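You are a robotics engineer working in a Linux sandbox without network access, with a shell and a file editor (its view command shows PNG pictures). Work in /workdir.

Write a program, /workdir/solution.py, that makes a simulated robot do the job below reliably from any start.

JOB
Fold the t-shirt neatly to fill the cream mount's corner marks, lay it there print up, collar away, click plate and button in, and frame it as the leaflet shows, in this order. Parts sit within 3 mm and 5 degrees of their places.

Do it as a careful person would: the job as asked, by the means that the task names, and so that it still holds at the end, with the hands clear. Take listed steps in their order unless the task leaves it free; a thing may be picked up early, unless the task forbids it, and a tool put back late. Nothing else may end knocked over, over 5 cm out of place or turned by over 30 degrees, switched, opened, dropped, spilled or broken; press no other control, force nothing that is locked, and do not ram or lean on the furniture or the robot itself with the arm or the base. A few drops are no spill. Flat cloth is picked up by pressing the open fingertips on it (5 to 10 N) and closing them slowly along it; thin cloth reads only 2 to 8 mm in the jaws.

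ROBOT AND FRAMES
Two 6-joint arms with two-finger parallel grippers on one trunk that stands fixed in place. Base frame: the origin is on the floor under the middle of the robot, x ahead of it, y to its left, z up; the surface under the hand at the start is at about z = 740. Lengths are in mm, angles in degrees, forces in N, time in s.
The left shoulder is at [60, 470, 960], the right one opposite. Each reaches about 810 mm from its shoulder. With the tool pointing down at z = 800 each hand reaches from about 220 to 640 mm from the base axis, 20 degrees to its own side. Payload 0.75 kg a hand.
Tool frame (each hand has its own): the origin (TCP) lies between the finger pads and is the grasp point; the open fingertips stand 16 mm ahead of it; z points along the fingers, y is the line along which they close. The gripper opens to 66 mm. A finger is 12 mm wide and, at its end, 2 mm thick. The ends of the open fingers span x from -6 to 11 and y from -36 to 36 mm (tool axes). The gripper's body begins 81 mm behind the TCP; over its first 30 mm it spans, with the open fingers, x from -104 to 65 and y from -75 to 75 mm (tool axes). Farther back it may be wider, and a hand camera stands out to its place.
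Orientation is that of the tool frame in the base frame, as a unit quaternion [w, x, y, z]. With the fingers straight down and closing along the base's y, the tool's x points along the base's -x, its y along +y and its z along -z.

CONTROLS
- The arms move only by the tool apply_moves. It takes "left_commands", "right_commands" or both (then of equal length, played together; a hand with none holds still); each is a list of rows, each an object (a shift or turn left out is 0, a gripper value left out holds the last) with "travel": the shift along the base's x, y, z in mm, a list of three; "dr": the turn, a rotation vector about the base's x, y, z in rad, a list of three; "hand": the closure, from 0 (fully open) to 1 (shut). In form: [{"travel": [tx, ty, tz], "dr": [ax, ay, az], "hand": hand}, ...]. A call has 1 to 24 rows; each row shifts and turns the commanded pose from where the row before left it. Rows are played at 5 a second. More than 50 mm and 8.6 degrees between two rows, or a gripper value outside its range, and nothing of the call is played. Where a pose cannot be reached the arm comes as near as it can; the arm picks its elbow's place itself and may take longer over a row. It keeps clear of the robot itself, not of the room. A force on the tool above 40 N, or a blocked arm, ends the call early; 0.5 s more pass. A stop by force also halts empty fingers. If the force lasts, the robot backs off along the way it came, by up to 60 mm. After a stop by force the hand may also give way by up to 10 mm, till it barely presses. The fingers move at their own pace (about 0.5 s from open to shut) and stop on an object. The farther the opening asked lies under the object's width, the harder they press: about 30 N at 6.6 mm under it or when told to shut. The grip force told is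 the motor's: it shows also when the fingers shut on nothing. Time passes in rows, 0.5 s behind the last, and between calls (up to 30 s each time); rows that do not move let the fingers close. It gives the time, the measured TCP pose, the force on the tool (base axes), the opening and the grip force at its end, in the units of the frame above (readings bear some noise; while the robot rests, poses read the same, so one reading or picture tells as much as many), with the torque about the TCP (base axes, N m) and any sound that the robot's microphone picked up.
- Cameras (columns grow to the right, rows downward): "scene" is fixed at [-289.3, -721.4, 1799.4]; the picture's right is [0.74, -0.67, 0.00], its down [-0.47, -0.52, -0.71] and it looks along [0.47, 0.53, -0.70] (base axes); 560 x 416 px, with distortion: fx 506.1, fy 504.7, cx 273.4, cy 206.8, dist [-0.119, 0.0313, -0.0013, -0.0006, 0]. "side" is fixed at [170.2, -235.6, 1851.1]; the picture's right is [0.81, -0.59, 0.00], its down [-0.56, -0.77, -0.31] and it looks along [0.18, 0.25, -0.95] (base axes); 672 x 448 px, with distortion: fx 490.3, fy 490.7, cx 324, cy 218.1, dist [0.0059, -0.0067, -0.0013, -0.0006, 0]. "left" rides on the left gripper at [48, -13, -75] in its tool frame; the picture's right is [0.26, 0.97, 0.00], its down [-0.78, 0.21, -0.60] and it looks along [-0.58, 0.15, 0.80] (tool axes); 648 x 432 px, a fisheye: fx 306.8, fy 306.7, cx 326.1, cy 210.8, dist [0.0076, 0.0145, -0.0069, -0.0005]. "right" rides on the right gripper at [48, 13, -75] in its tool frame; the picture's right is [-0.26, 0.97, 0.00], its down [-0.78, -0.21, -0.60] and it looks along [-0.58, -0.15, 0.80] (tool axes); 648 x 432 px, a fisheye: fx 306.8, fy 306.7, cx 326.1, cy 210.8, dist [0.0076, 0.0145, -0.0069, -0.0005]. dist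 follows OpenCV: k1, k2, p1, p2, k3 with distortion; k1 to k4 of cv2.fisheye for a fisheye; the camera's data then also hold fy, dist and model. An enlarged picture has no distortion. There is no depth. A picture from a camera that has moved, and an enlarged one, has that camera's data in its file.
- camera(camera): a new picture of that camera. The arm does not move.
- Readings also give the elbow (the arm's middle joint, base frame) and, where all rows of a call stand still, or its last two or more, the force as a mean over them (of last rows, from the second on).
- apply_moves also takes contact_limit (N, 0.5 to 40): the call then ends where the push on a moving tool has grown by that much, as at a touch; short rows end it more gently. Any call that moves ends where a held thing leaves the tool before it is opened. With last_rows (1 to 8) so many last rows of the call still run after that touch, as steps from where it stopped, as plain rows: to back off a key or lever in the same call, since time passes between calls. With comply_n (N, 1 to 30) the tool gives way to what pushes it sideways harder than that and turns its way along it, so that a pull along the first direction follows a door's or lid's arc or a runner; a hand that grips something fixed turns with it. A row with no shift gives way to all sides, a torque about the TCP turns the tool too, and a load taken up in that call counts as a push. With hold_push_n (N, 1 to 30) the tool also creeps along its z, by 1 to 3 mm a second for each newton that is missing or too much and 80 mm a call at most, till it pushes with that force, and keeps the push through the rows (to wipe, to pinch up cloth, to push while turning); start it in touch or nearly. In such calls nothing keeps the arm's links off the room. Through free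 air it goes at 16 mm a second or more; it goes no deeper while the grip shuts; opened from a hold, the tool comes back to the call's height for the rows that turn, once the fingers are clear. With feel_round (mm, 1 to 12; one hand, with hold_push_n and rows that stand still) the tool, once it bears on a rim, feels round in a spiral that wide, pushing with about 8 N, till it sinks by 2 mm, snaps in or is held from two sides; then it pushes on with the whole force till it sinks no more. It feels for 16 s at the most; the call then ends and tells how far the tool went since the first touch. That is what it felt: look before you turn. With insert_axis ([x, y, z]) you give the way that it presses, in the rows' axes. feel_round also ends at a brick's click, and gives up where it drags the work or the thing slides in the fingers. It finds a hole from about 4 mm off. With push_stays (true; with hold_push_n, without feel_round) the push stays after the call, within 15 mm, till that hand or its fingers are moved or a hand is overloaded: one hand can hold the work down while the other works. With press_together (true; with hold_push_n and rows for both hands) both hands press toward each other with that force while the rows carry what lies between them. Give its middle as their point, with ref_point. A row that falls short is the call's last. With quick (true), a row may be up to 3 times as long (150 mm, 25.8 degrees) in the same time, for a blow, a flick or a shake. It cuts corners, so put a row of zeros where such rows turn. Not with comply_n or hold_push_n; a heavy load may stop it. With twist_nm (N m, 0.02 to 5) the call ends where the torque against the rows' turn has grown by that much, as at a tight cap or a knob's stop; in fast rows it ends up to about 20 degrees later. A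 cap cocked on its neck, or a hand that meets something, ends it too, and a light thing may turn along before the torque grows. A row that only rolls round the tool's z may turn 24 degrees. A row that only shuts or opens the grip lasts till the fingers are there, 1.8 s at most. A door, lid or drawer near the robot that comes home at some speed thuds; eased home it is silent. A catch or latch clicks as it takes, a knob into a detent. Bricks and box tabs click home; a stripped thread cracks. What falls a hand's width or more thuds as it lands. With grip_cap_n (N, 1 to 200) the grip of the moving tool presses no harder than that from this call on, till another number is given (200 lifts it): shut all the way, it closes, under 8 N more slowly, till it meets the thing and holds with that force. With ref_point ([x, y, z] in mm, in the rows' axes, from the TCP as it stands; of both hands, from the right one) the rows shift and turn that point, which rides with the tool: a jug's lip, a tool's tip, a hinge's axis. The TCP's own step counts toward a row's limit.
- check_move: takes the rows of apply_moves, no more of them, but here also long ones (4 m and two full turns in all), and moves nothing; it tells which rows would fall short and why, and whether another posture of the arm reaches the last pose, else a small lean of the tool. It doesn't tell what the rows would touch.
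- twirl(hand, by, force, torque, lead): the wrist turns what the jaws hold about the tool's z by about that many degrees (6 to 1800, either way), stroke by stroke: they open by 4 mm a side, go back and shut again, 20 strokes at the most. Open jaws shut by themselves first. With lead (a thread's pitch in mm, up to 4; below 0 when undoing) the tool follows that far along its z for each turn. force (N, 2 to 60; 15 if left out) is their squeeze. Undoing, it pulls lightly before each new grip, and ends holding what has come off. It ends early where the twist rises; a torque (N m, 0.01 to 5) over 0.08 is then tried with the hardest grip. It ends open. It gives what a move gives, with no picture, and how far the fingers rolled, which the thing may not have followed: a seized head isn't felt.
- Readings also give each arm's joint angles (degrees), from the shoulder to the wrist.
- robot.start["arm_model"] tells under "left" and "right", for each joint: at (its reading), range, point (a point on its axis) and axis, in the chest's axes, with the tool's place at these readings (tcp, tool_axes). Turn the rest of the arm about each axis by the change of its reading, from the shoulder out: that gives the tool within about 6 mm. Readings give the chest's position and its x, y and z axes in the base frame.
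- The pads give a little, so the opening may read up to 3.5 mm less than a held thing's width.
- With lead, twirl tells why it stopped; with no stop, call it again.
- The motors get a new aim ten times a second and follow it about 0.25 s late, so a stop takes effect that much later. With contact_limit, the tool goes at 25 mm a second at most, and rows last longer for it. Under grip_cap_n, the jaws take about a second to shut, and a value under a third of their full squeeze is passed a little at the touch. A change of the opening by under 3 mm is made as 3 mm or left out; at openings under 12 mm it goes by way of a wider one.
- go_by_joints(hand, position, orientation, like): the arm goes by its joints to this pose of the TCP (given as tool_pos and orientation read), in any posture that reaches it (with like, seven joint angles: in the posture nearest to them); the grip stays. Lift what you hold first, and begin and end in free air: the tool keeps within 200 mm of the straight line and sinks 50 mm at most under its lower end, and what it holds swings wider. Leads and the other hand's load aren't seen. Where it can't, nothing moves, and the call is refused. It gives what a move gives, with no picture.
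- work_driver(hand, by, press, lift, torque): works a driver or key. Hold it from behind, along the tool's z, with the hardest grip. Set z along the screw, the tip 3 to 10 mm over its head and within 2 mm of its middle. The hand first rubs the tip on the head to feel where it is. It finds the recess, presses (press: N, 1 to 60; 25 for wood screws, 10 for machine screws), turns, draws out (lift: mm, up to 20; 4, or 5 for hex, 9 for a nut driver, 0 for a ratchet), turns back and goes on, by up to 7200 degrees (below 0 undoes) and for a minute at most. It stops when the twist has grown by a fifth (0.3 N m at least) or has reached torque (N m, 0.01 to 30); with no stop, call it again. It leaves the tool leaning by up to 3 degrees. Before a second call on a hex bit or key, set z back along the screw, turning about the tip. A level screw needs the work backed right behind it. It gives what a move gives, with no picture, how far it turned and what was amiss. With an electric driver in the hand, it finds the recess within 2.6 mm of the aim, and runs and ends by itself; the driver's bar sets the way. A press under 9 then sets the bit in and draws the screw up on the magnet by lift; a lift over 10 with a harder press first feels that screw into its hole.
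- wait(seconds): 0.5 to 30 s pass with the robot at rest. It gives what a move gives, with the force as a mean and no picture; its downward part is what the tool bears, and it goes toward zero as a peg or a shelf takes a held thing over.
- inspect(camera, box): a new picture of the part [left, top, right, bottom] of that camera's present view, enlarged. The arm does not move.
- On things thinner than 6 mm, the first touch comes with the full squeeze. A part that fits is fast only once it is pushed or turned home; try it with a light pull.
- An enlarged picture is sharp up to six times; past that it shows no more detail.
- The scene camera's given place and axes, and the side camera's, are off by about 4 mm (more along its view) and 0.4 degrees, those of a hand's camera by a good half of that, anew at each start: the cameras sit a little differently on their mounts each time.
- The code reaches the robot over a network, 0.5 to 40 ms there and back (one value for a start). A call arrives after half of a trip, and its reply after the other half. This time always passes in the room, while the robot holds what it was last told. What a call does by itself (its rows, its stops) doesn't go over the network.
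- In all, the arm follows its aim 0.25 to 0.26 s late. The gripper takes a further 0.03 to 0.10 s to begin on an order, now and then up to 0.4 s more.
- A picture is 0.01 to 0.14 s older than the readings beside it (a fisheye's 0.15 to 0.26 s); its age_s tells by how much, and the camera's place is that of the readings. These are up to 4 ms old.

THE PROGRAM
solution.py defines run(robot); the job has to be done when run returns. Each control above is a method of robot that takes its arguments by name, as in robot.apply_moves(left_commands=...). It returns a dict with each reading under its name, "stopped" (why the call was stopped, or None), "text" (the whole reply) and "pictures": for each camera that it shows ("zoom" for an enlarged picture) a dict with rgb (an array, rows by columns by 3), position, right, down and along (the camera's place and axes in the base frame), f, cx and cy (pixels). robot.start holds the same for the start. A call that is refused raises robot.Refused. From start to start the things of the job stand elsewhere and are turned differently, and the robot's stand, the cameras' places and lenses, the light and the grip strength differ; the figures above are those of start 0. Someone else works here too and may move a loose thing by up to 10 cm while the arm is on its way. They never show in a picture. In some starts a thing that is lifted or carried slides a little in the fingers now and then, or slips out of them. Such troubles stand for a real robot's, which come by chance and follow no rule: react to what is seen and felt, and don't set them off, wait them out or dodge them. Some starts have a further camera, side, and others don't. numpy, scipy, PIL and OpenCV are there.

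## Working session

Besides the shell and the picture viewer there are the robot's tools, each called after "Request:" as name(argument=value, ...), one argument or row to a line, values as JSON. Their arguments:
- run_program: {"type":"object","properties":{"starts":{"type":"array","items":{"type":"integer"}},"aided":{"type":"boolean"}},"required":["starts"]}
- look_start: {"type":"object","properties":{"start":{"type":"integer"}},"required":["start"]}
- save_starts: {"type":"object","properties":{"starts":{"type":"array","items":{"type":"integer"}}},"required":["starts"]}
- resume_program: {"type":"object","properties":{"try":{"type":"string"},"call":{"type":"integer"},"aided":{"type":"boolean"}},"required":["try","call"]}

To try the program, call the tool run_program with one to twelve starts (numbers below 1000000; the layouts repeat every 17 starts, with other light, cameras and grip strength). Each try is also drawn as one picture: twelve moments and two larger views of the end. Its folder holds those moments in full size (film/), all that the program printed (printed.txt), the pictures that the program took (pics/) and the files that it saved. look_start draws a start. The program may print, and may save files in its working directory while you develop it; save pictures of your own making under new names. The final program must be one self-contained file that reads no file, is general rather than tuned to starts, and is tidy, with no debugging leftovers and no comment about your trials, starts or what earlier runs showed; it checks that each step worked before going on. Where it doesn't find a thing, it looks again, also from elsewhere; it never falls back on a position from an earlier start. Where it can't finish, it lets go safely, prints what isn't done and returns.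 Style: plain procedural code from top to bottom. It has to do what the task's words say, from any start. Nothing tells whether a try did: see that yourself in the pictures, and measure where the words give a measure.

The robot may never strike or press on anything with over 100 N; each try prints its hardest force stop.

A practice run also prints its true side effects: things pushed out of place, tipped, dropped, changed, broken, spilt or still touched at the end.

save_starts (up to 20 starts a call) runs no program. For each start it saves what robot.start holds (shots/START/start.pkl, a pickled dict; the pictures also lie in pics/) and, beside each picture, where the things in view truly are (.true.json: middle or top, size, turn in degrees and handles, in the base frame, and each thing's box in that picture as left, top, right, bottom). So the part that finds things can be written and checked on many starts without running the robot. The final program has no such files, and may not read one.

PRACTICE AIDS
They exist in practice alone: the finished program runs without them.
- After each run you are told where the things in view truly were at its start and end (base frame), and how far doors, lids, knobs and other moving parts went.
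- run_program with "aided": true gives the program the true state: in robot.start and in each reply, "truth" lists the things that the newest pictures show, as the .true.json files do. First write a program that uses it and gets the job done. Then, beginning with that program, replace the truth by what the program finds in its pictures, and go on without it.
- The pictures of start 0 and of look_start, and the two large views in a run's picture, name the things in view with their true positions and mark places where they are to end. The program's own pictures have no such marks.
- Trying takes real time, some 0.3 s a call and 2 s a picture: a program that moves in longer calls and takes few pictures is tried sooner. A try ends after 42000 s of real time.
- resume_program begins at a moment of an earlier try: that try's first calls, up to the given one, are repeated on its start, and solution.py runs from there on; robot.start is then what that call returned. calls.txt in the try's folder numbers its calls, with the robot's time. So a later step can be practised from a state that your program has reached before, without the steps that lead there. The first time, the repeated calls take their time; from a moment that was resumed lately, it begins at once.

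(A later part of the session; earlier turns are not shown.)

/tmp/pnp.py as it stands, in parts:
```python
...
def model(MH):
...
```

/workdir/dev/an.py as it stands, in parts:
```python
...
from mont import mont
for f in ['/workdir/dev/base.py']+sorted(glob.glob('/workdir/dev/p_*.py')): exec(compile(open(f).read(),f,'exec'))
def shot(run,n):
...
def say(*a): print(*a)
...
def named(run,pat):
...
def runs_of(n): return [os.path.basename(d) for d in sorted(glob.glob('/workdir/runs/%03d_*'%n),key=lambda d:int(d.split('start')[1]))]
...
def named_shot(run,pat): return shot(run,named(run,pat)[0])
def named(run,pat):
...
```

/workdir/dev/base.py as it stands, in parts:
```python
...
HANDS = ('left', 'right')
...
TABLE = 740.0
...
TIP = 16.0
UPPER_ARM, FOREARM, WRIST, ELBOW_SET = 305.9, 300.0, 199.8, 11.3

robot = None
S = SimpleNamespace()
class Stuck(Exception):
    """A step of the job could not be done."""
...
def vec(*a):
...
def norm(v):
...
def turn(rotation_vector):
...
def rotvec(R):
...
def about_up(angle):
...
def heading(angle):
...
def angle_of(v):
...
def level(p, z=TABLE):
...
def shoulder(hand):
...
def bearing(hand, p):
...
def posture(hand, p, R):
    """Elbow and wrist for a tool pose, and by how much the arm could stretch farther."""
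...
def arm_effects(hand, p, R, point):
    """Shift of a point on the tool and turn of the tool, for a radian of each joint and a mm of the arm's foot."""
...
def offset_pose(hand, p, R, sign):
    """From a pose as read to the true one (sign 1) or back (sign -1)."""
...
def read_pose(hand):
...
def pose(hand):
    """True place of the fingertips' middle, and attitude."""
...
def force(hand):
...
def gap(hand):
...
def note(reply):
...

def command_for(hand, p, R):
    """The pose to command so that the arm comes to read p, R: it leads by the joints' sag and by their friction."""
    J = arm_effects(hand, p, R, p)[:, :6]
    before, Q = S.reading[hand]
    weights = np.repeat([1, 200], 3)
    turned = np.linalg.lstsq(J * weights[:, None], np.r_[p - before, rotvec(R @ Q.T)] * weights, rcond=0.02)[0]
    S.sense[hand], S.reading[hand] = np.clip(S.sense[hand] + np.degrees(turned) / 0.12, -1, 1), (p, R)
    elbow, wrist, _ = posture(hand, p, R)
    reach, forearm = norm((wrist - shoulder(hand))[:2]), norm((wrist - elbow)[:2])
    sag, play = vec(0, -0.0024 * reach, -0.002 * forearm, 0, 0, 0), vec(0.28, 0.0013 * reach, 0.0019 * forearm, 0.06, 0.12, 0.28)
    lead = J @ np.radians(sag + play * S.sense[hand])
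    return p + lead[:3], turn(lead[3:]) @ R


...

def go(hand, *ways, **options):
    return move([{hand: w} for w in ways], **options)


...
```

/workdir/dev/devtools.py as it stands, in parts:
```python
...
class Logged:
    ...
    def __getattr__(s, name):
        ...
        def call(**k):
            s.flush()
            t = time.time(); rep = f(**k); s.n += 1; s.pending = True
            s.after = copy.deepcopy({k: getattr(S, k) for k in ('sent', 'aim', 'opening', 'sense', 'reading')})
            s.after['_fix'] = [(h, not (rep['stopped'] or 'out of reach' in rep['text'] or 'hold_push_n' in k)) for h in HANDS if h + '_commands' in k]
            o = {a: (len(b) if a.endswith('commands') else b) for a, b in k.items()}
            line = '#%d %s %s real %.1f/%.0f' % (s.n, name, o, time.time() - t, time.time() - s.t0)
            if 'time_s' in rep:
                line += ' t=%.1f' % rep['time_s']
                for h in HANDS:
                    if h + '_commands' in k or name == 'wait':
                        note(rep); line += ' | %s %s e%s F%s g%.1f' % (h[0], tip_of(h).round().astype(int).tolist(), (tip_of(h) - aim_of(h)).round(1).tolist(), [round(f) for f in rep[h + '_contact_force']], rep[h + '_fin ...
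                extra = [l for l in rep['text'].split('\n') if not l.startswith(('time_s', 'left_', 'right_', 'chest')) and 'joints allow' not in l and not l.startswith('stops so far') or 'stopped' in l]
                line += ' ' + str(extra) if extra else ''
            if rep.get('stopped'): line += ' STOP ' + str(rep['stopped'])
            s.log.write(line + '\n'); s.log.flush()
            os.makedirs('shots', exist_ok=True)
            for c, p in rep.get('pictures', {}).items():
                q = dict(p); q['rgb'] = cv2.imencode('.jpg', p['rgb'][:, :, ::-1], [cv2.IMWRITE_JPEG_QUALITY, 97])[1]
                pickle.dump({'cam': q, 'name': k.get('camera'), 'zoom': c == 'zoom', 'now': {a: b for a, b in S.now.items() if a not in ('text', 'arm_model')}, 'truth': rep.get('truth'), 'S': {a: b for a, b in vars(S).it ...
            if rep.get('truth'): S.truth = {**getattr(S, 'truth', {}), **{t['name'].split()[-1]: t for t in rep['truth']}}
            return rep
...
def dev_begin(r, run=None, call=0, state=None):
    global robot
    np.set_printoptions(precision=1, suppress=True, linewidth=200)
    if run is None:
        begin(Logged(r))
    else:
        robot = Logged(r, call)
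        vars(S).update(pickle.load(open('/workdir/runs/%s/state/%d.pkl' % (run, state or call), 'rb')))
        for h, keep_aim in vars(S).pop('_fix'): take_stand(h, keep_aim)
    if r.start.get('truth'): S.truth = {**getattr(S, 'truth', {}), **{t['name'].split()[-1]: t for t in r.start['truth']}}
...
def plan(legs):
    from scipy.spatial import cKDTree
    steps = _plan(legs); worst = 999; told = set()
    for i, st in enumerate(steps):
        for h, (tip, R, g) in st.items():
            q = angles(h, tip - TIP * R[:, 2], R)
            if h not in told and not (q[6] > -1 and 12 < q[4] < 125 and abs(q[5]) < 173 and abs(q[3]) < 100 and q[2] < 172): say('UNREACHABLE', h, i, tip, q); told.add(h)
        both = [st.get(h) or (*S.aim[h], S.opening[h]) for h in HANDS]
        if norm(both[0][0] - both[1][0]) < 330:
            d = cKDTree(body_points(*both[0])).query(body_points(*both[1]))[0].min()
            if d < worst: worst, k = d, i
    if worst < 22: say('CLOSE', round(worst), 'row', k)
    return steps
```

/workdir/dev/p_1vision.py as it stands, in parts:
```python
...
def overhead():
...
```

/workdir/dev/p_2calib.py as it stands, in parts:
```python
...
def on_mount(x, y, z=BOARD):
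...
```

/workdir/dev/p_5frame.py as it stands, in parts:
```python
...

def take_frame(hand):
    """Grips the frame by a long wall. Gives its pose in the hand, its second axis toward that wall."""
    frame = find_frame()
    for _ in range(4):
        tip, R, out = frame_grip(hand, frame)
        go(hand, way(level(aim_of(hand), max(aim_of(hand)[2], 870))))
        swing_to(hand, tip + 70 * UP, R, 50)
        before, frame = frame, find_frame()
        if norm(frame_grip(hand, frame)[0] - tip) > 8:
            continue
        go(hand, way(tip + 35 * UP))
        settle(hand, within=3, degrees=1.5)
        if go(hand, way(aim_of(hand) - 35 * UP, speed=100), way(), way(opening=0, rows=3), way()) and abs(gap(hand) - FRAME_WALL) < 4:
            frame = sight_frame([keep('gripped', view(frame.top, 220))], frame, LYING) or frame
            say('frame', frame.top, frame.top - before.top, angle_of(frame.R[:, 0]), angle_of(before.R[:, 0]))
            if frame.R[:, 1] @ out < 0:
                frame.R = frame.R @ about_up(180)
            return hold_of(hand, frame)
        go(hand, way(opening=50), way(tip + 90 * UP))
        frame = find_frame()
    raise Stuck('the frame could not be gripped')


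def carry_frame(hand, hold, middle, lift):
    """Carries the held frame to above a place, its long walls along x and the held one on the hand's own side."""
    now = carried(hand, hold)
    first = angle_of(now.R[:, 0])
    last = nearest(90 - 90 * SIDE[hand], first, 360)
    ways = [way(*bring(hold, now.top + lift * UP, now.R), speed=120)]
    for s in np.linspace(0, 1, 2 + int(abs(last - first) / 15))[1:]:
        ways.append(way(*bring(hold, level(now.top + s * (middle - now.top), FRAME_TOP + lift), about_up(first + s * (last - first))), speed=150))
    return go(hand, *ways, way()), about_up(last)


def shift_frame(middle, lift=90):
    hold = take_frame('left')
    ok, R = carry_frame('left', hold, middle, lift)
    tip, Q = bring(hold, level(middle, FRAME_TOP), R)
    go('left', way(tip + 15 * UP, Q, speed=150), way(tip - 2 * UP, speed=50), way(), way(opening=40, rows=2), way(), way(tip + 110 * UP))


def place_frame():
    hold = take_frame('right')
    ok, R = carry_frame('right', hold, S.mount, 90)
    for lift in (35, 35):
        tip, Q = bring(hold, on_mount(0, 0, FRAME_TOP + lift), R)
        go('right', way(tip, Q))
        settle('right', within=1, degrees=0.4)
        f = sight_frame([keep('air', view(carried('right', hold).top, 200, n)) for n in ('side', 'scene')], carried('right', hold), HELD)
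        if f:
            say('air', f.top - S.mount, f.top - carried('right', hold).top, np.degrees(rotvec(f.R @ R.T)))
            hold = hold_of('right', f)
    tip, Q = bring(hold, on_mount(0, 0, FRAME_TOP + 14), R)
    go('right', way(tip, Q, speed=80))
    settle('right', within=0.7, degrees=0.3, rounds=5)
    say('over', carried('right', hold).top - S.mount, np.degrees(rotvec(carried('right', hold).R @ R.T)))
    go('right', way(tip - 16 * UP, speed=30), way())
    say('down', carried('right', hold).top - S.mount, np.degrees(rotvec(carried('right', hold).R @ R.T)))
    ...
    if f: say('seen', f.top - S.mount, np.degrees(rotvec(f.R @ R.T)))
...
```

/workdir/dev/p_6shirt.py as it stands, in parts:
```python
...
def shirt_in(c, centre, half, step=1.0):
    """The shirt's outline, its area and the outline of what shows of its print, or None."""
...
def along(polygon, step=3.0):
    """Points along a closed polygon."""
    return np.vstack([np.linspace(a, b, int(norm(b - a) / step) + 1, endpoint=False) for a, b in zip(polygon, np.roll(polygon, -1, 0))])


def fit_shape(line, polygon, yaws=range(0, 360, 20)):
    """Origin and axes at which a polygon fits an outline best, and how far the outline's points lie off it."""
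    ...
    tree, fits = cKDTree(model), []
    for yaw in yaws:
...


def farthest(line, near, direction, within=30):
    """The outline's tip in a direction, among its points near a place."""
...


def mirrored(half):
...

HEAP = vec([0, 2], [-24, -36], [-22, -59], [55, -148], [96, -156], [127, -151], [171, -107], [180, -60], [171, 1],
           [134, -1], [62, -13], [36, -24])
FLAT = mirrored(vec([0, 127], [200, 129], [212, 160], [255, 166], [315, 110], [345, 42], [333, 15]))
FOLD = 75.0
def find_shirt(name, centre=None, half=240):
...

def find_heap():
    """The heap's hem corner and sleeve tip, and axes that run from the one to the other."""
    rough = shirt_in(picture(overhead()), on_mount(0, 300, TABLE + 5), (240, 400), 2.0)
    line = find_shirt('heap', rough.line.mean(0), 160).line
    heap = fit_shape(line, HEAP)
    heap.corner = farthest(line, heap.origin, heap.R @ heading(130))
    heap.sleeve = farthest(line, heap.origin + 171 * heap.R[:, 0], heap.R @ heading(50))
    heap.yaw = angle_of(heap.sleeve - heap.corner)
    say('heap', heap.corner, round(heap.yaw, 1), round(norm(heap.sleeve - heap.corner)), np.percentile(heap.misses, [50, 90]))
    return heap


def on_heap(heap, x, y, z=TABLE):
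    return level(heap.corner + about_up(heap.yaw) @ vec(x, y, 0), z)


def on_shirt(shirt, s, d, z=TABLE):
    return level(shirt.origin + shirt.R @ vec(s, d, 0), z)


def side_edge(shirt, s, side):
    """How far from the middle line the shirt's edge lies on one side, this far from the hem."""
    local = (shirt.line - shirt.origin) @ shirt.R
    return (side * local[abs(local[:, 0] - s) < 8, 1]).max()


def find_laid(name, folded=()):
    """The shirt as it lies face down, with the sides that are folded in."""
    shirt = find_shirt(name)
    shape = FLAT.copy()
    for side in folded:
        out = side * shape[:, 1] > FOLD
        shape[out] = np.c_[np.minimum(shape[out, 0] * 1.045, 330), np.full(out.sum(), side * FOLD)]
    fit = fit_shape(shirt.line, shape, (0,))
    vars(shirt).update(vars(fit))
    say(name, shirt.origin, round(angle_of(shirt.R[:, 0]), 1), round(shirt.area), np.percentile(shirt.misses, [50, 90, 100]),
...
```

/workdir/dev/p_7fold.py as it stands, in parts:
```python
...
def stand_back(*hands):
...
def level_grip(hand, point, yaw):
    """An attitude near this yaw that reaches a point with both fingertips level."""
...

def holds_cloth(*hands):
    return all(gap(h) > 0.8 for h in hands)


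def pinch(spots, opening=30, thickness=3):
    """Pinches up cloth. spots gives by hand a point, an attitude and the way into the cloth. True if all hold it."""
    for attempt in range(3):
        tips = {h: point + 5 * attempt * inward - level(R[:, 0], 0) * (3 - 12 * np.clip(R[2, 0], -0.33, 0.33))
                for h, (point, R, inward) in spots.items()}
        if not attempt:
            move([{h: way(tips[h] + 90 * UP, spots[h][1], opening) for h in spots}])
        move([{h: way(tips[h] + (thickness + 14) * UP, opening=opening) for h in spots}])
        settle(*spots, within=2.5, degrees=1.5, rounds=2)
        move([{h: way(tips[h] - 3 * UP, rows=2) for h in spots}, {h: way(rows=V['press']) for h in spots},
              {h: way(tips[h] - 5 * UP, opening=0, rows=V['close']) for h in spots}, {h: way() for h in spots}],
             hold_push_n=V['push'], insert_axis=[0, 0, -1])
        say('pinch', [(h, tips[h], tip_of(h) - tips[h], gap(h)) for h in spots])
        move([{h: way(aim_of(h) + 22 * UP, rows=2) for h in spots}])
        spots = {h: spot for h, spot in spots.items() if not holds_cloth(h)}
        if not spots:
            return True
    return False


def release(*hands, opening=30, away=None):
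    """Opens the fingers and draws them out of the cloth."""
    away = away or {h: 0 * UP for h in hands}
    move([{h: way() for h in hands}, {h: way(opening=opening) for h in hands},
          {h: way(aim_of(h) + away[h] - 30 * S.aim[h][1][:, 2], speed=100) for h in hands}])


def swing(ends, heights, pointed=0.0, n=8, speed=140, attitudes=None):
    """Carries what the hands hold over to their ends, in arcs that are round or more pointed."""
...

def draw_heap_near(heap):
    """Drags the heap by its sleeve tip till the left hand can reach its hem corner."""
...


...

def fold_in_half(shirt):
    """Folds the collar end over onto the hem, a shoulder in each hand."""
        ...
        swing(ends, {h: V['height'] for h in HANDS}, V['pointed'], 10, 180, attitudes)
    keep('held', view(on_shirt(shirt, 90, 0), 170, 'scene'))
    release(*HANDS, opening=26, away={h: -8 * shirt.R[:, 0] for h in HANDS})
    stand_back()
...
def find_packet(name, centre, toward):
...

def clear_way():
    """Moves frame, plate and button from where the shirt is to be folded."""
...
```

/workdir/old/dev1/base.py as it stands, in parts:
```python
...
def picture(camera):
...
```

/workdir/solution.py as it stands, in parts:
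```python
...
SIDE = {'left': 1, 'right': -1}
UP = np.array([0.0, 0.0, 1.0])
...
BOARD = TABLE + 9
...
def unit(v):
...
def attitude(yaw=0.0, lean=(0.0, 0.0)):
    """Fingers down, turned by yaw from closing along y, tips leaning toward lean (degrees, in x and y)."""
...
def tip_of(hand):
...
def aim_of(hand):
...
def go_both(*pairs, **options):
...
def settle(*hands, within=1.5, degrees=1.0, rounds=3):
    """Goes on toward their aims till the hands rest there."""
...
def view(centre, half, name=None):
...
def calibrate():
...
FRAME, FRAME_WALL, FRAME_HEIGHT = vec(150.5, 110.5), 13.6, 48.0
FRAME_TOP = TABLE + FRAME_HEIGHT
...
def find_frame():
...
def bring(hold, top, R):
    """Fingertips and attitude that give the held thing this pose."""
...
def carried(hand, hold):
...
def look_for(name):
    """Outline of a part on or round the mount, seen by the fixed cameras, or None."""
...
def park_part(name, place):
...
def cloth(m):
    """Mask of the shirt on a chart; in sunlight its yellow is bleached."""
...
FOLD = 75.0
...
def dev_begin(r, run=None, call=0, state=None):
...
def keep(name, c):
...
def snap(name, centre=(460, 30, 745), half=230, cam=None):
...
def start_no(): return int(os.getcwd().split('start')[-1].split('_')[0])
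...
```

View /tmp/m.png

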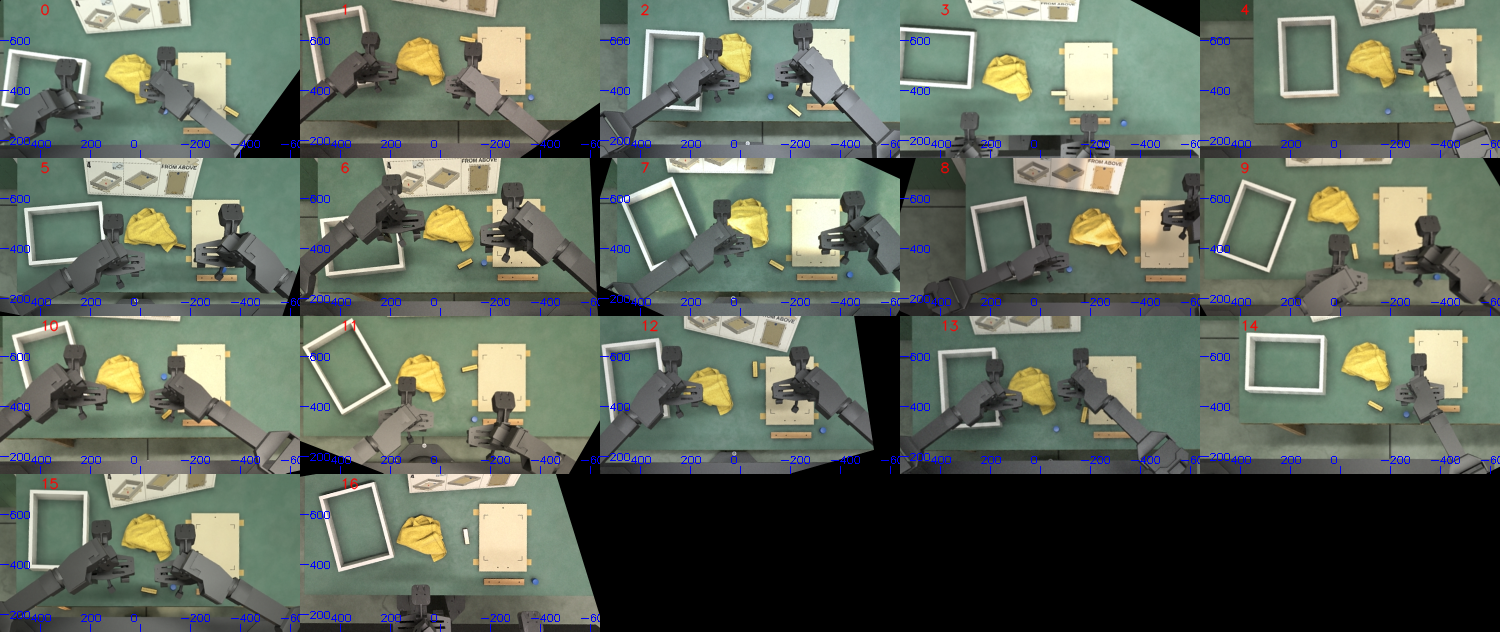

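```bash
cd /workdir && cp -r dev old/dev2 && python3 - <<'E'
import re
s=open('dev/base.py').read()
a=s.index('def command_for'); b=s.index('def go(hand')
s=s[:a]+'''def command_for(hand, p, R, push):
    """The pose to command so that the arm comes to read p, R while its fingertips push down with a force.

    It leads by the joints' sag, by their friction and by how far they yield to that force.
    """
    J = arm_effects(hand, p, R, p)[:, :6]
    before, Q = S.reading[hand]
    weights = np.repeat([1, 200], 3)
    turned = np.linalg.lstsq(J * weights[:, None], np.r_[p - before, rotvec(R @ Q.T)] * weights, rcond=0.02)[0]
    S.sense[hand], S.reading[hand] = np.clip(S.sense[hand] + np.degrees(turned) / 0.12, -1, 1), (p, R)
    elbow, wrist, _ = posture(hand, p, R)
    reach, forearm = norm((wrist - shoulder(hand))[:2]), norm((wrist - elbow)[:2])
    sag, play = vec(0, -0.0024 * reach, -0.002 * forearm, 0, 0, 0), vec(0.28, 0.0013 * reach, 0.0019 * forearm, 0.06, 0.12, 0.28)
    yielded = -push * arm_effects(hand, p, R, p + TIP * R[:, 2])[2, :6] / STIFFNESS
    lead = J @ (np.radians(sag + play * S.sense[hand]) + yielded)
    return p + lead[:3], turn(lead[3:]) @ R


def take_stand(hand, keep_aim=False):
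    """Reckons the next rows from where the hand has got to."""
    if not keep_aim:
        S.aim[hand], S.push[hand] = pose(hand), 0.0
    S.reading[hand] = read_pose(hand)
    S.sent[hand] = command_for(hand, *read_pose(hand), S.push[hand])


def begin(given):
    global robot
    robot = given
    S.now, S.reading, S.sent, S.aim, S.opening, S.push = {}, {}, {}, {}, {}, {}
    S.sense = {h: np.zeros(6) for h in HANDS}
    S.arm_error = {h: np.zeros(9) for h in HANDS}
    S.lens_error = {name: np.zeros(6) for name in robot.start['pictures']}
    S.cameras = {name: {**c, 'rgb': None, 'size': c['rgb'].shape[1::-1]} for name, c in robot.start['pictures'].items()}
    note(robot.start)
    for h in HANDS:
        take_stand(h)
        S.opening[h] = min(gap(h), 66.0)


def within_reach(hand, tip, R):
    """The attitude, leant outward as little as the reach to this point asks for."""
    axis = heading(bearing(hand, tip) - 90)
    for angle in range(70):
        leant = turn(np.radians(angle) * axis) @ R
        if posture(hand, tip - TIP * leant[:, 2], leant)[2] > 0:
            return leant
    raise Stuck('the %s hand cannot reach %s' % (hand, np.round(tip)))


def way(tip=None, R=None, opening=None, push=0.0, speed=240.0, rows=1):
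    """A waypoint of the fingertips; place, attitude and opening stay as they are if left out."""
    return SimpleNamespace(state=(tip, R, opening, push), speed=speed, rows=rows)


def plan(legs):
    """Poses, openings and pushes, row by row, for legs that each give a waypoint by hand. The hands keep in step."""
    hands = [h for h in HANDS if any(h in leg for leg in legs)]
    at = {h: (*S.aim[h], S.opening[h], S.push[h]) for h in hands}
    steps = []
    for leg in legs:
        to, n = dict(at), 1
        for h, w in leg.items():
            to[h] = tuple(old if new is None else new for old, new in zip(at[h], w.state))
            angle = np.degrees(norm(rotvec(to[h][1] @ at[h][1].T)))
            n = max(n, w.rows, int(np.ceil(norm(to[h][0] - at[h][0]) * 5 / w.speed - 1e-6)), int(np.ceil(angle / 8)))
        for s in np.arange(1, n + 1) / n:
            step = {}
            for h in hands:
                tip, opening, push = (at[h][i] + s * (to[h][i] - at[h][i]) for i in (0, 2, 3))
                step[h] = (tip, within_reach(h, tip, turn(s * rotvec(to[h][1] @ at[h][1].T)) @ at[h][1]), opening, push)
            steps.append(step)
        at = to
    return steps


def rows_for(step):
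    """Command rows by hand that lead to one planned step, each within a row's limits."""
    moves = {}
    for h, (tip, R, opening, push) in step.items():
        p, Q = command_for(h, *offset_pose(h, tip - TIP * R[:, 2], R, -1), push)
        moves[h] = (p - S.sent[h][0], rotvec(Q @ S.sent[h][1].T), 1 - float(np.clip(opening, 0, 66)) / 66)
        S.sent[h], S.aim[h], S.opening[h], S.push[h] = (p, Q), (tip, R), opening, push
    n = 1 + int(max(max(norm(shift) / 49.9, np.degrees(norm(spin)) / 8.55) for shift, spin, _ in moves.values()))
    return n * [{h: {'travel': (shift / n).tolist(), 'dr': (spin / n).tolist(), 'hand': closure}
                 for h, (shift, spin, closure) in moves.items()}]


def move(legs, **options):
    """Plays the legs. True if they were played to their end."""
    rows = [row for step in plan(legs) for row in rows_for(step)]
    hands, done = list(rows[0]), True
    while rows and done:
        reply = note(robot.apply_moves(**{h + '_commands': [row[h] for row in rows[:24]] for h in hands}, **options))
        rows, done = rows[24:], not (reply['stopped'] or 'out of reach' in reply['text'])
    for h in hands:
        take_stand(h, keep_aim=done)
    return done


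'''+s[b:]
s=s.replace("305.9, 300.0, 199.8, 11.3\n","305.9, 300.0, 199.8, 11.3\nSTIFFNESS = 1000 * np.array([230, 230, 200, 80, 80, 80])\n")
open('dev/base.py','w').write(s)
s=open('dev/devtools.py').read()
s=s.replace("('sent', 'aim', 'opening', 'sense', 'reading')","('sent', 'aim', 'opening', 'sense', 'reading', 'push')")
s=s.replace("for h, (tip, R, g) in st.items()","for h, (tip, R, g, _) in st.items()").replace("both = [st.get(h) or (*S.aim[h], S.opening[h]) for h in HANDS]","both = [(st.get(h) or (*S.aim[h], S.opening[h]))[:3] for h in HANDS]")
s=s.replace("        for h, keep_aim in vars(S).pop('_fix')","        vars(S).setdefault('push', dict(left=0., right=0.))\n        for h, keep_aim in vars(S).pop('_fix')")
open('dev/devtools.py','w').write(s)

s=open('dev/p_6shirt.py').read()
a=s.index('def fit_shape'); b=s.index('def farthest')
s=s[:a]+'''def fit_shape(line, model, guesses):
    """Origin and axes at which a model's points fit an outline best, and how far they lie off it."""
    tree, fits = cKDTree(line), []
    for origin, R in guesses:
        for _ in range(30):
            misses, index = tree.query(origin + model @ R.T)
            weights = 1 / (1 + (misses / 8) ** 2)
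            a, b = np.average(model, 0, weights), np.average(line[index], 0, weights)
            H = (line[index] - b).T @ ((model - a) * weights[:, None])
            R = about_up(angle_of((H[0, 0] + H[1, 1], H[1, 0] - H[0, 1])))
            origin = b - R @ a
        fits.append(SimpleNamespace(origin=origin, R=R, misses=misses))
    return min(fits, key=lambda fit: np.minimum(fit.misses, 25).mean())


def centred(line, model, yaws):
    return [(line.mean(0) - about_up(yaw) @ model.mean(0), about_up(yaw)) for yaw in yaws]


'''+s[b:]
s=s.replace('''    """Points along a closed polygon."""
''','''    """Points along a closed, level polygon."""
    polygon = np.c_[polygon, np.zeros(len(polygon))]
''')
s=s.replace('''HEAP = vec([0, 2], [-24, -36], [-22, -59], [55, -148], [96, -156], [127, -151], [171, -107], [180, -60], [171, 1],
           [134, -1], [62, -13], [36, -24])
FLAT = mirrored(vec([0, 127], [200, 129], [212, 160], [255, 166], [315, 110], [345, 42], [333, 15]))''','''HEAP = along(vec([0, 2], [-24, -36], [-22, -59], [55, -148], [96, -156], [127, -151], [171, -107], [180, -60], [171, 1],
                 [134, -1], [62, -13], [36, -24]))
FLAT = along(mirrored(vec([0, 126], [198, 130], [200, 156], [260, 156], [290, 140], [345, 42], [332, 18])))''')
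a=s.index('def find_heap')
s=s[:a]+'''def find_heap():
    """The heap's pose, the hem corner that sticks out of it and its sleeve tip."""
    rough = shirt_in(picture(overhead()), on_mount(0, 300, TABLE + 5), (240, 400), 2.0)
    line = find_shirt('heap', rough.line.mean(0), 170).line
    heap = fit_shape(line, HEAP, centred(line, HEAP, range(0, 360, 20)))
    heap.line, heap.yaw = line, angle_of(heap.R[:, 0])
    heap.corner = level(farthest(line, heap.origin, heap.R @ heading(130)))
    heap.sleeve = level(farthest(line, on_shirt(heap, 180, 0), heap.R @ heading(50), 45))
    say('heap', heap.origin, round(heap.yaw, 1), (heap.corner - heap.origin) @ heap.R, (heap.sleeve - heap.origin) @ heap.R, np.percentile(heap.misses, [50, 90]))
    return heap


def on_shirt(shirt, s, d, z=TABLE):
    return level(shirt.origin + shirt.R @ vec(s, d, 0), z)


def side_edge(shirt, s, side):
    """How far from the middle line the shirt's edge lies on one side, this far from the hem."""
    local = (shirt.line - shirt.origin) @ shirt.R
    off = abs(local[:, 0] - s)
    return (side * local[off < off.min() + 6, 1]).max()


def find_laid(name, before=None, folded=()):
    """The shirt as it lies face down, found by those parts of it that are not folded in."""
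    shirt = find_shirt(name)
    kept = np.ones(len(FLAT), bool)
    for side, s in folded:
        kept &= (side * FLAT[:, 1] < 50) | (FLAT[:, 0] < 25) & (s > 100)
    guesses = [(before.origin, before.R)] if before else centred(shirt.line, FLAT, (-20, 0, 20))
    vars(shirt).update(vars(fit_shape(shirt.line, FLAT[kept], guesses)))
    say(name, shirt.origin, round(angle_of(shirt.R[:, 0]), 1), round(shirt.area), np.percentile(shirt.misses, [50, 90, 100]),
        [[round(side_edge(shirt, s, side)) for s in (15, 100, 180, 255, 310)] for side in (1, -1)])
    return shirt
'''
open('dev/p_6shirt.py','w').write(s)
E
cat > /tmp/a.py <<'E'
exec(open('/workdir/dev/an.py').read())
import re
for run in runs_of(34):
    ns=named(run,'heap')
    if not ns: continue
    c=shot(run,ns[-1]); log=open(f'/workdir/runs/{run}/log.txt').read()
    m=re.findall(r'^heap \[(.*?)\] (\S+)',log,re.M)[-1]; corner=vec(*map(float,m[0].split())); yaw=float(m[1])
    t=re.findall(r"^shirt .*'own_corners': (\[\[.*?\]\])",log,re.M)
    line=shirt_in(c,corner+about_up(yaw)@vec(85,-75,0),170).line
    heap=fit_shape(line,HEAP,centred(line,HEAP,range(0,360,20)))
    T=np.array(eval(t[0]))
    co=farthest(line, heap.origin, heap.R @ heading(130)); sl=farthest(line, on_shirt(heap, 180, 0), heap.R @ heading(50), 45)
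    print(run,len(ns),round(angle_of(heap.R[:,0])-yaw,1),np.percentile(heap.misses,[50,90]),'A',((T[0]-heap.origin)@heap.R)[:2],'B',((T[1]-heap.origin)@heap.R)[:2],((co-T[1])@heap.R)[:2],'C',((T[2]-heap.origin)@heap.R)[:2],((sl-T[2])@heap.R)[:2])
for run in ('034_start238','034_start240'):
    c=named_shot(run,'flat'); sh=shirt_in(c,vec(S.edge+170,S.lane,745),240); f=fit_shape(sh.line,FLAT,centred(sh.line,FLAT,(-20,0,20))); print(f.origin,angle_of(f.R[:,0]),np.percentile(f.misses,[50,90,100]))
E
python3 /tmp/a.py
```

```text
034_start238 1 -1.7 [1.2 3.3] A [  67.3 -141. ] B [-4.3 -6.8] [-0.1  2.9] C [163.9 -13.2] [ 3.8 12.7]
034_start239 1 -1.7 [1.4 3.2] A [  70.6 -139.8] B [-2.5 -6.5] [-0.9  1.2] C [164.9 -10.4] [ 3.  10.2]
034_start240 1 -1.2 [1. 3.] A [  70.4 -139.3] B [ 1.8 -4.2] [-5.5  1.5] C [169.2 -12.2] [ 0.4 13.4]
034_start241 1 -1.2 [1.  3.4] A [  73.1 -140.3] B [ 1.9 -6. ] [-4.1  3. ] C [169.2 -12.3] [-0.9 13. ]
034_start242 2 -1.0 [2.2 8.1] A [  71.8 -138.1] B [-4.9 -7. ] [-4.4  4.7] C [197.6  -9.9] [ 0.1 11.2]Traceback (most recent call last):
  File "/tmp/a.py", line 11, in <module>
    T=np.array(eval(t[0]))
                    ~^^^
IndexError: list index out of range
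```

```bash
cd /workdir && python3 - <<'E'
s=open('dev/p_7fold.py').read()
a=s.index('def holds_cloth'); b=s.index('def release')
s=s[:a]+'''def holds_cloth(*hands):
    return all(0.8 < gap(h) < 20 for h in hands)


def touching(point, R, opening):
    """Where the fingertips' middle is when their lowest corner rests on a point."""
    rise = max(3 * R[2, 0], -8.7 * R[2, 0]) + opening / 2 * abs(R[2, 1])
    return point + rise * UP - level(R[:, 0], 0) * (3 - 12 * np.clip(R[2, 0], -0.33, 0.33))


def pinch(spots, opening=30, thickness=3, push=None):
    """Pinches up cloth. spots gives by hand a point on the surface under it, an attitude and the way into the cloth."""
    push = push or V['push']
    for attempt in range(3):
        def tips(width, rise, **options):
            return {h: way(touching(point + 4 * attempt * inward, R, width) + rise * UP, R, width, **options)
                    for h, (point, R, inward) in spots.items()}

        move([tips(opening, 30 if attempt else 90), tips(opening, thickness + 12)])
        settle(*spots, within=2.5, degrees=1.5, rounds=2)
        move([tips(opening, thickness / 2, rows=2), tips(opening, thickness / 2, push=push - 1, rows=2),
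              tips(0, thickness / 3, push=push, rows=4), tips(0, thickness / 3, push=push - 1, rows=2)])
        say('pinch', [(h, aim_of(h), tip_of(h) - aim_of(h), round(force(h)[2]), gap(h)) for h in spots])
        move([{h: way(tip_of(h) + 16 * UP, rows=2) for h in spots}])
        spots = {h: spot for h, spot in spots.items() if not holds_cloth(h)}
        if not spots:
            return True
        push += 2
    return False


'''+s[b:]
a=s.index('def draw_heap_near'); b=s.index('def fold_in_half')
s=s[:a]+'''def draw_heap(heap):
    """Drags the heap by its sleeve tip, off what lies under it and till the left hand can reach its hem corner."""
    shift = next(shift for shift in np.arange(60, 400, 10)[:, None] * heading(100)
                 if norm((heap.corner + shift - shoulder('left'))[:2]) < 640)
    point = heap.sleeve + heap.R @ vec(-10, -14, 0)
    if pinch({'right': (point, level_grip('right', point, heap.yaw + 45), heading(heap.yaw - 130))}, 26):
        go('right', way(level(point + shift + 40 * unit(shift), TABLE + 14), speed=150))
    release('right')
    stand_back('right')


def take_hem(heap):
    """Takes the hem corner that sticks out of the heap in the left hand, and the one on its top in the right."""
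    corner = heap.corner + heap.R @ vec(10, -9, 0)
    if not pinch({'left': (corner, level_grip('left', corner, heap.yaw - 65), heading(heap.yaw - 50))}, 36):
        return False
    go('left', way(heap.corner + heap.R @ vec(33, 60, 40), attitude(heap.yaw - 65, 26 * heading(heap.yaw - 90))))
    for x, y, z, opening in V['scoops']:
        other = on_shirt(heap, x, y, TABLE + z)
        R = within_reach('right', other - 10 * UP, attitude(heap.yaw + 6))
        go('right', way(other + 70 * UP, R, opening), way(other + 40 * UP))
        settle('right', within=3, degrees=2, rounds=1)
        go('right', way(touching(other, R, opening), speed=100), way(touching(other, R, 0) - UP, opening=0, rows=3), way(rows=2), way(other + 50 * UP))
        say('hem', gap('left'), gap('right'))
        if holds_cloth('right'):
            break
    return holds_cloth(*HANDS)


def lay_out():
    """Lifts the shirt by its hem corners and lays it toward the robot, so that it lies face down, collar away."""
    def both(x, z, width=122, lean=20, speed=240):
        return [way(vec(S.edge + x, S.lane + SIDE[h] * width, z), attitude(0, (lean, -SIDE[h] * lean)), speed=speed) for h in HANDS]

    laid = go_both(both(147, 950, 90), both(177, 1130), both(292, 1100), both(302, 1070), both(217, 950, lean=12),
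                   both(127, 840, lean=4), both(27, 765, lean=0), both(12, 752, lean=0, speed=60))
    release(*HANDS, opening=24)
    stand_back()
    return laid


def fold_in(shirt, hand, s, inset, slack, height, roll=0):
    """Folds the shirt's edge on a hand's side over the fold line, taking it this far from the hem."""
    side, yaw = SIDE[hand], angle_of(shirt.R[:, 0])
    d, inward = side_edge(shirt, s, side) - inset, -side * shirt.R[:, 1]
    point = on_shirt(shirt, s, side * d)
    R = level_grip(hand, point, yaw - side * 15 * (s > 100))
    if pinch({hand: (point, R, inward)}, V['open']):
        end = tip_of(hand) + (2 * (d - FOLD) - slack) * inward
        swing({hand: level(end, TABLE + height)}, {hand: 0.65 * (d - FOLD)}, n=6, attitudes={hand: turn(np.radians(side * roll) * shirt.R[:, 0]) @ R})
    release(hand, opening=22, away={hand: 6 * inward})
    stand_back(hand)


'''+s[b:]
s=s.replace("    keep('held', view(on_shirt(shirt, 90, 0), 170, 'scene'))\n","")
a=s.index('def clear_way')
s=s[:a]+'''def lift_to_mount(packet):
    ahead, half = heading(packet.yaw), packet.length / 2
    point = level(packet.middle + (half - V['lead']) * ahead)
    if pinch({'right': (point, level_grip('right', point, packet.yaw + 90), -ahead)}, V['grab'], 12):
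        hang = packet.length + 35
        go('right', way(point - 30 * ahead + 85 * UP, speed=180), way(point - 120 * ahead + hang * UP, attitude(packet.yaw + 80), speed=200),
           way(on_mount(40, 150, BOARD + hang), attitude(0)), way(on_mount(half + 5, 0, BOARD + hang - 10), attitude(-90, (10, 0))))
        keep('hung', view(on_mount(60, 0, 830), 170, 'scene'))
        go('right', *[way(on_mount(x, 0, BOARD + z), speed=160) for x, z in ((half - 30, 2 * half - 12), (0, 1.25 * half), (40 - half, 50))],
           way(on_mount(V['lead'] - half, 0, BOARD + 12), attitude(-90), speed=100))
    release('right', opening=V['grab'])
    stand_back('right')


def clear_way():
    """Moves frame, plate and button from where the shirt is to be folded. Gives the heap, ready to be taken."""
    S.edge = S.mount[0] - 220
    S.lane = min(max(S.mount[1] + 275, 0), S.mount[1] + 420)
    for _ in range(4):
        frame = find_frame()
        if frame.top[1] - abs(frame.R[1, :2]) @ FRAME > S.lane + 175:
            break
        shift_frame('left', frame, vec(S.mount[0] - 30, min(S.lane + 330, S.mount[1] + 715), 0), 25)
        stand_back('left')
    for _ in range(3):
        parked, heap = park_parts(), find_heap()
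        if parked and norm((heap.corner - shoulder('left'))[:2]) < 665:
            return heap
        draw_heap(heap)
    raise Stuck('the way was not cleared')


def park_parts():
    found = True
    for name, place in (('plate', on_mount(-60, -200)), ('button', on_mount(20, -210))):
        line = look_for(name)
        found &= line is not None
        if line is not None and line.mean(0)[1] > S.mount[1] - 110:
            park_part(name, place)
            stand_back('right')
    return found
'''
open('dev/p_7fold.py','w').write(s)

s=open('dev/p_5frame.py').read()
s=s.replace('''def take_frame(hand):
    """Grips the frame by a long wall. Gives its pose in the hand, its second axis toward that wall."""
    frame = find_frame()
''','''def take_frame(hand, frame):
    """Grips the frame by a long wall. Gives its pose in the hand, its second axis toward that wall."""
''')
a=s.index('    ways = [way(*bring(hold, now.top + lift'); b=s.index('def place_frame')
s=s[:a]+'''    ways = [way(*bring(hold, now.top + lift * UP, now.R), speed=120)]
    for s in np.linspace(0, 1, 3 + int(abs(last - first) / 12))[1:]:
        top = level(now.top + s * (2 - s) * (middle - now.top), FRAME_TOP + lift)
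        ways.append(way(*bring(hold, top, about_up(first + s * s * (last - first))), speed=150))
    return go(hand, *ways, way()) and holds_frame(hand), about_up(last)


def holds_frame(hand):
    return abs(gap(hand) - FRAME_WALL) < 4


def leave_frame(hand):
    go(hand, way(), way(opening=36, rows=2), way(), way(level(aim_of(hand), max(aim_of(hand)[2] + 60, 870))))


def shift_frame(hand, frame, middle, lift):
    hold = take_frame(hand, frame)
    held, R = carry_frame(hand, hold, middle, lift)
    if holds_frame(hand):
        tip, Q = bring(hold, level(middle if held else carried(hand, hold).top, FRAME_TOP), R if held else carried(hand, hold).R)
        go(hand, way(tip + 12 * UP, Q, speed=150), way(tip - 2 * UP, speed=50))
    leave_frame(hand)


'''+s[b:]
s=s.replace("and abs(gap(hand) - FRAME_WALL) < 4:\n            frame","and holds_frame(hand):\n            frame").replace("take_frame('right')","take_frame('right', find_frame())")
open('dev/p_5frame.py','w').write(s)
E
cat > /tmp/e.py <<'E'
def run(r):
    global V
    dev_begin(r); i=[0,1,2,3,4,5,6,8,9,12,14,15].index(start_no()%17)
    sc=[(49.5,-110.5,8,30),(53.5,-114.5,6,40),(56,-108,6,36)]
    V=dict(push=[7,10][i%2],scoops=[sc[i%3],(46,-104,5,40),(50,-106,3,50)],open=[30,24][i//2%2],hem=[(6,8,0),(6,18,0),(3,12,20)][i//4],inset=15,shoulder=[24,32][i//2%2],height=[130,115][i//3%2],pointed=1,tow=30,lead=[10,4][i//2%2],grab=[36,44][i//2%2],lift=i%4!=1)
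    say(V)
    try:
        calibrate(); heap=clear_way()
        if not take_hem(heap): raise Stuck('hem')
        lay_out(); s=find_laid('flat'); shirt(); folded=[]
        if np.percentile(s.misses,90)>15: raise Stuck('not flat')
        for at in (255,13):
            for h in HANDS:
                if at>100: fold_in(s,h,at,14,8,20)
                else: fold_in(s,h,at,V['hem'][0],V['hem'][1],14,V['hem'][2])
                folded.append((SIDE[h],at)); s=find_laid('fold%d'%len(folded),s,folded)
        fold_in_half(s)
        p=find_packet('packet',on_shirt(s,75,0,755),0); snap('packets',p.middle,150,'scene'); (lift_to_mount if V['lift'] else tow_to_mount)(p)
        find_packet('laid',on_mount(0,0,760),0); snap('laids',S.mount,160,'scene'); shirt()
    except Stuck as e: say('STUCK',e)
    except Exception:
        import traceback; say('CRASH',traceback.format_exc())
    done()
E
tools/b < /tmp/e.py; python3 -m pyflakes solution.py 2>/dev/null | head; grep -n "hold_push\|on_heap" dev/p_*.py
```

```text
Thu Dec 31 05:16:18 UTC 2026
dev/p_4parts.py:167:    go('right', way(rows=10), hold_push_n=28, insert_axis=[0, 0, -1])
```

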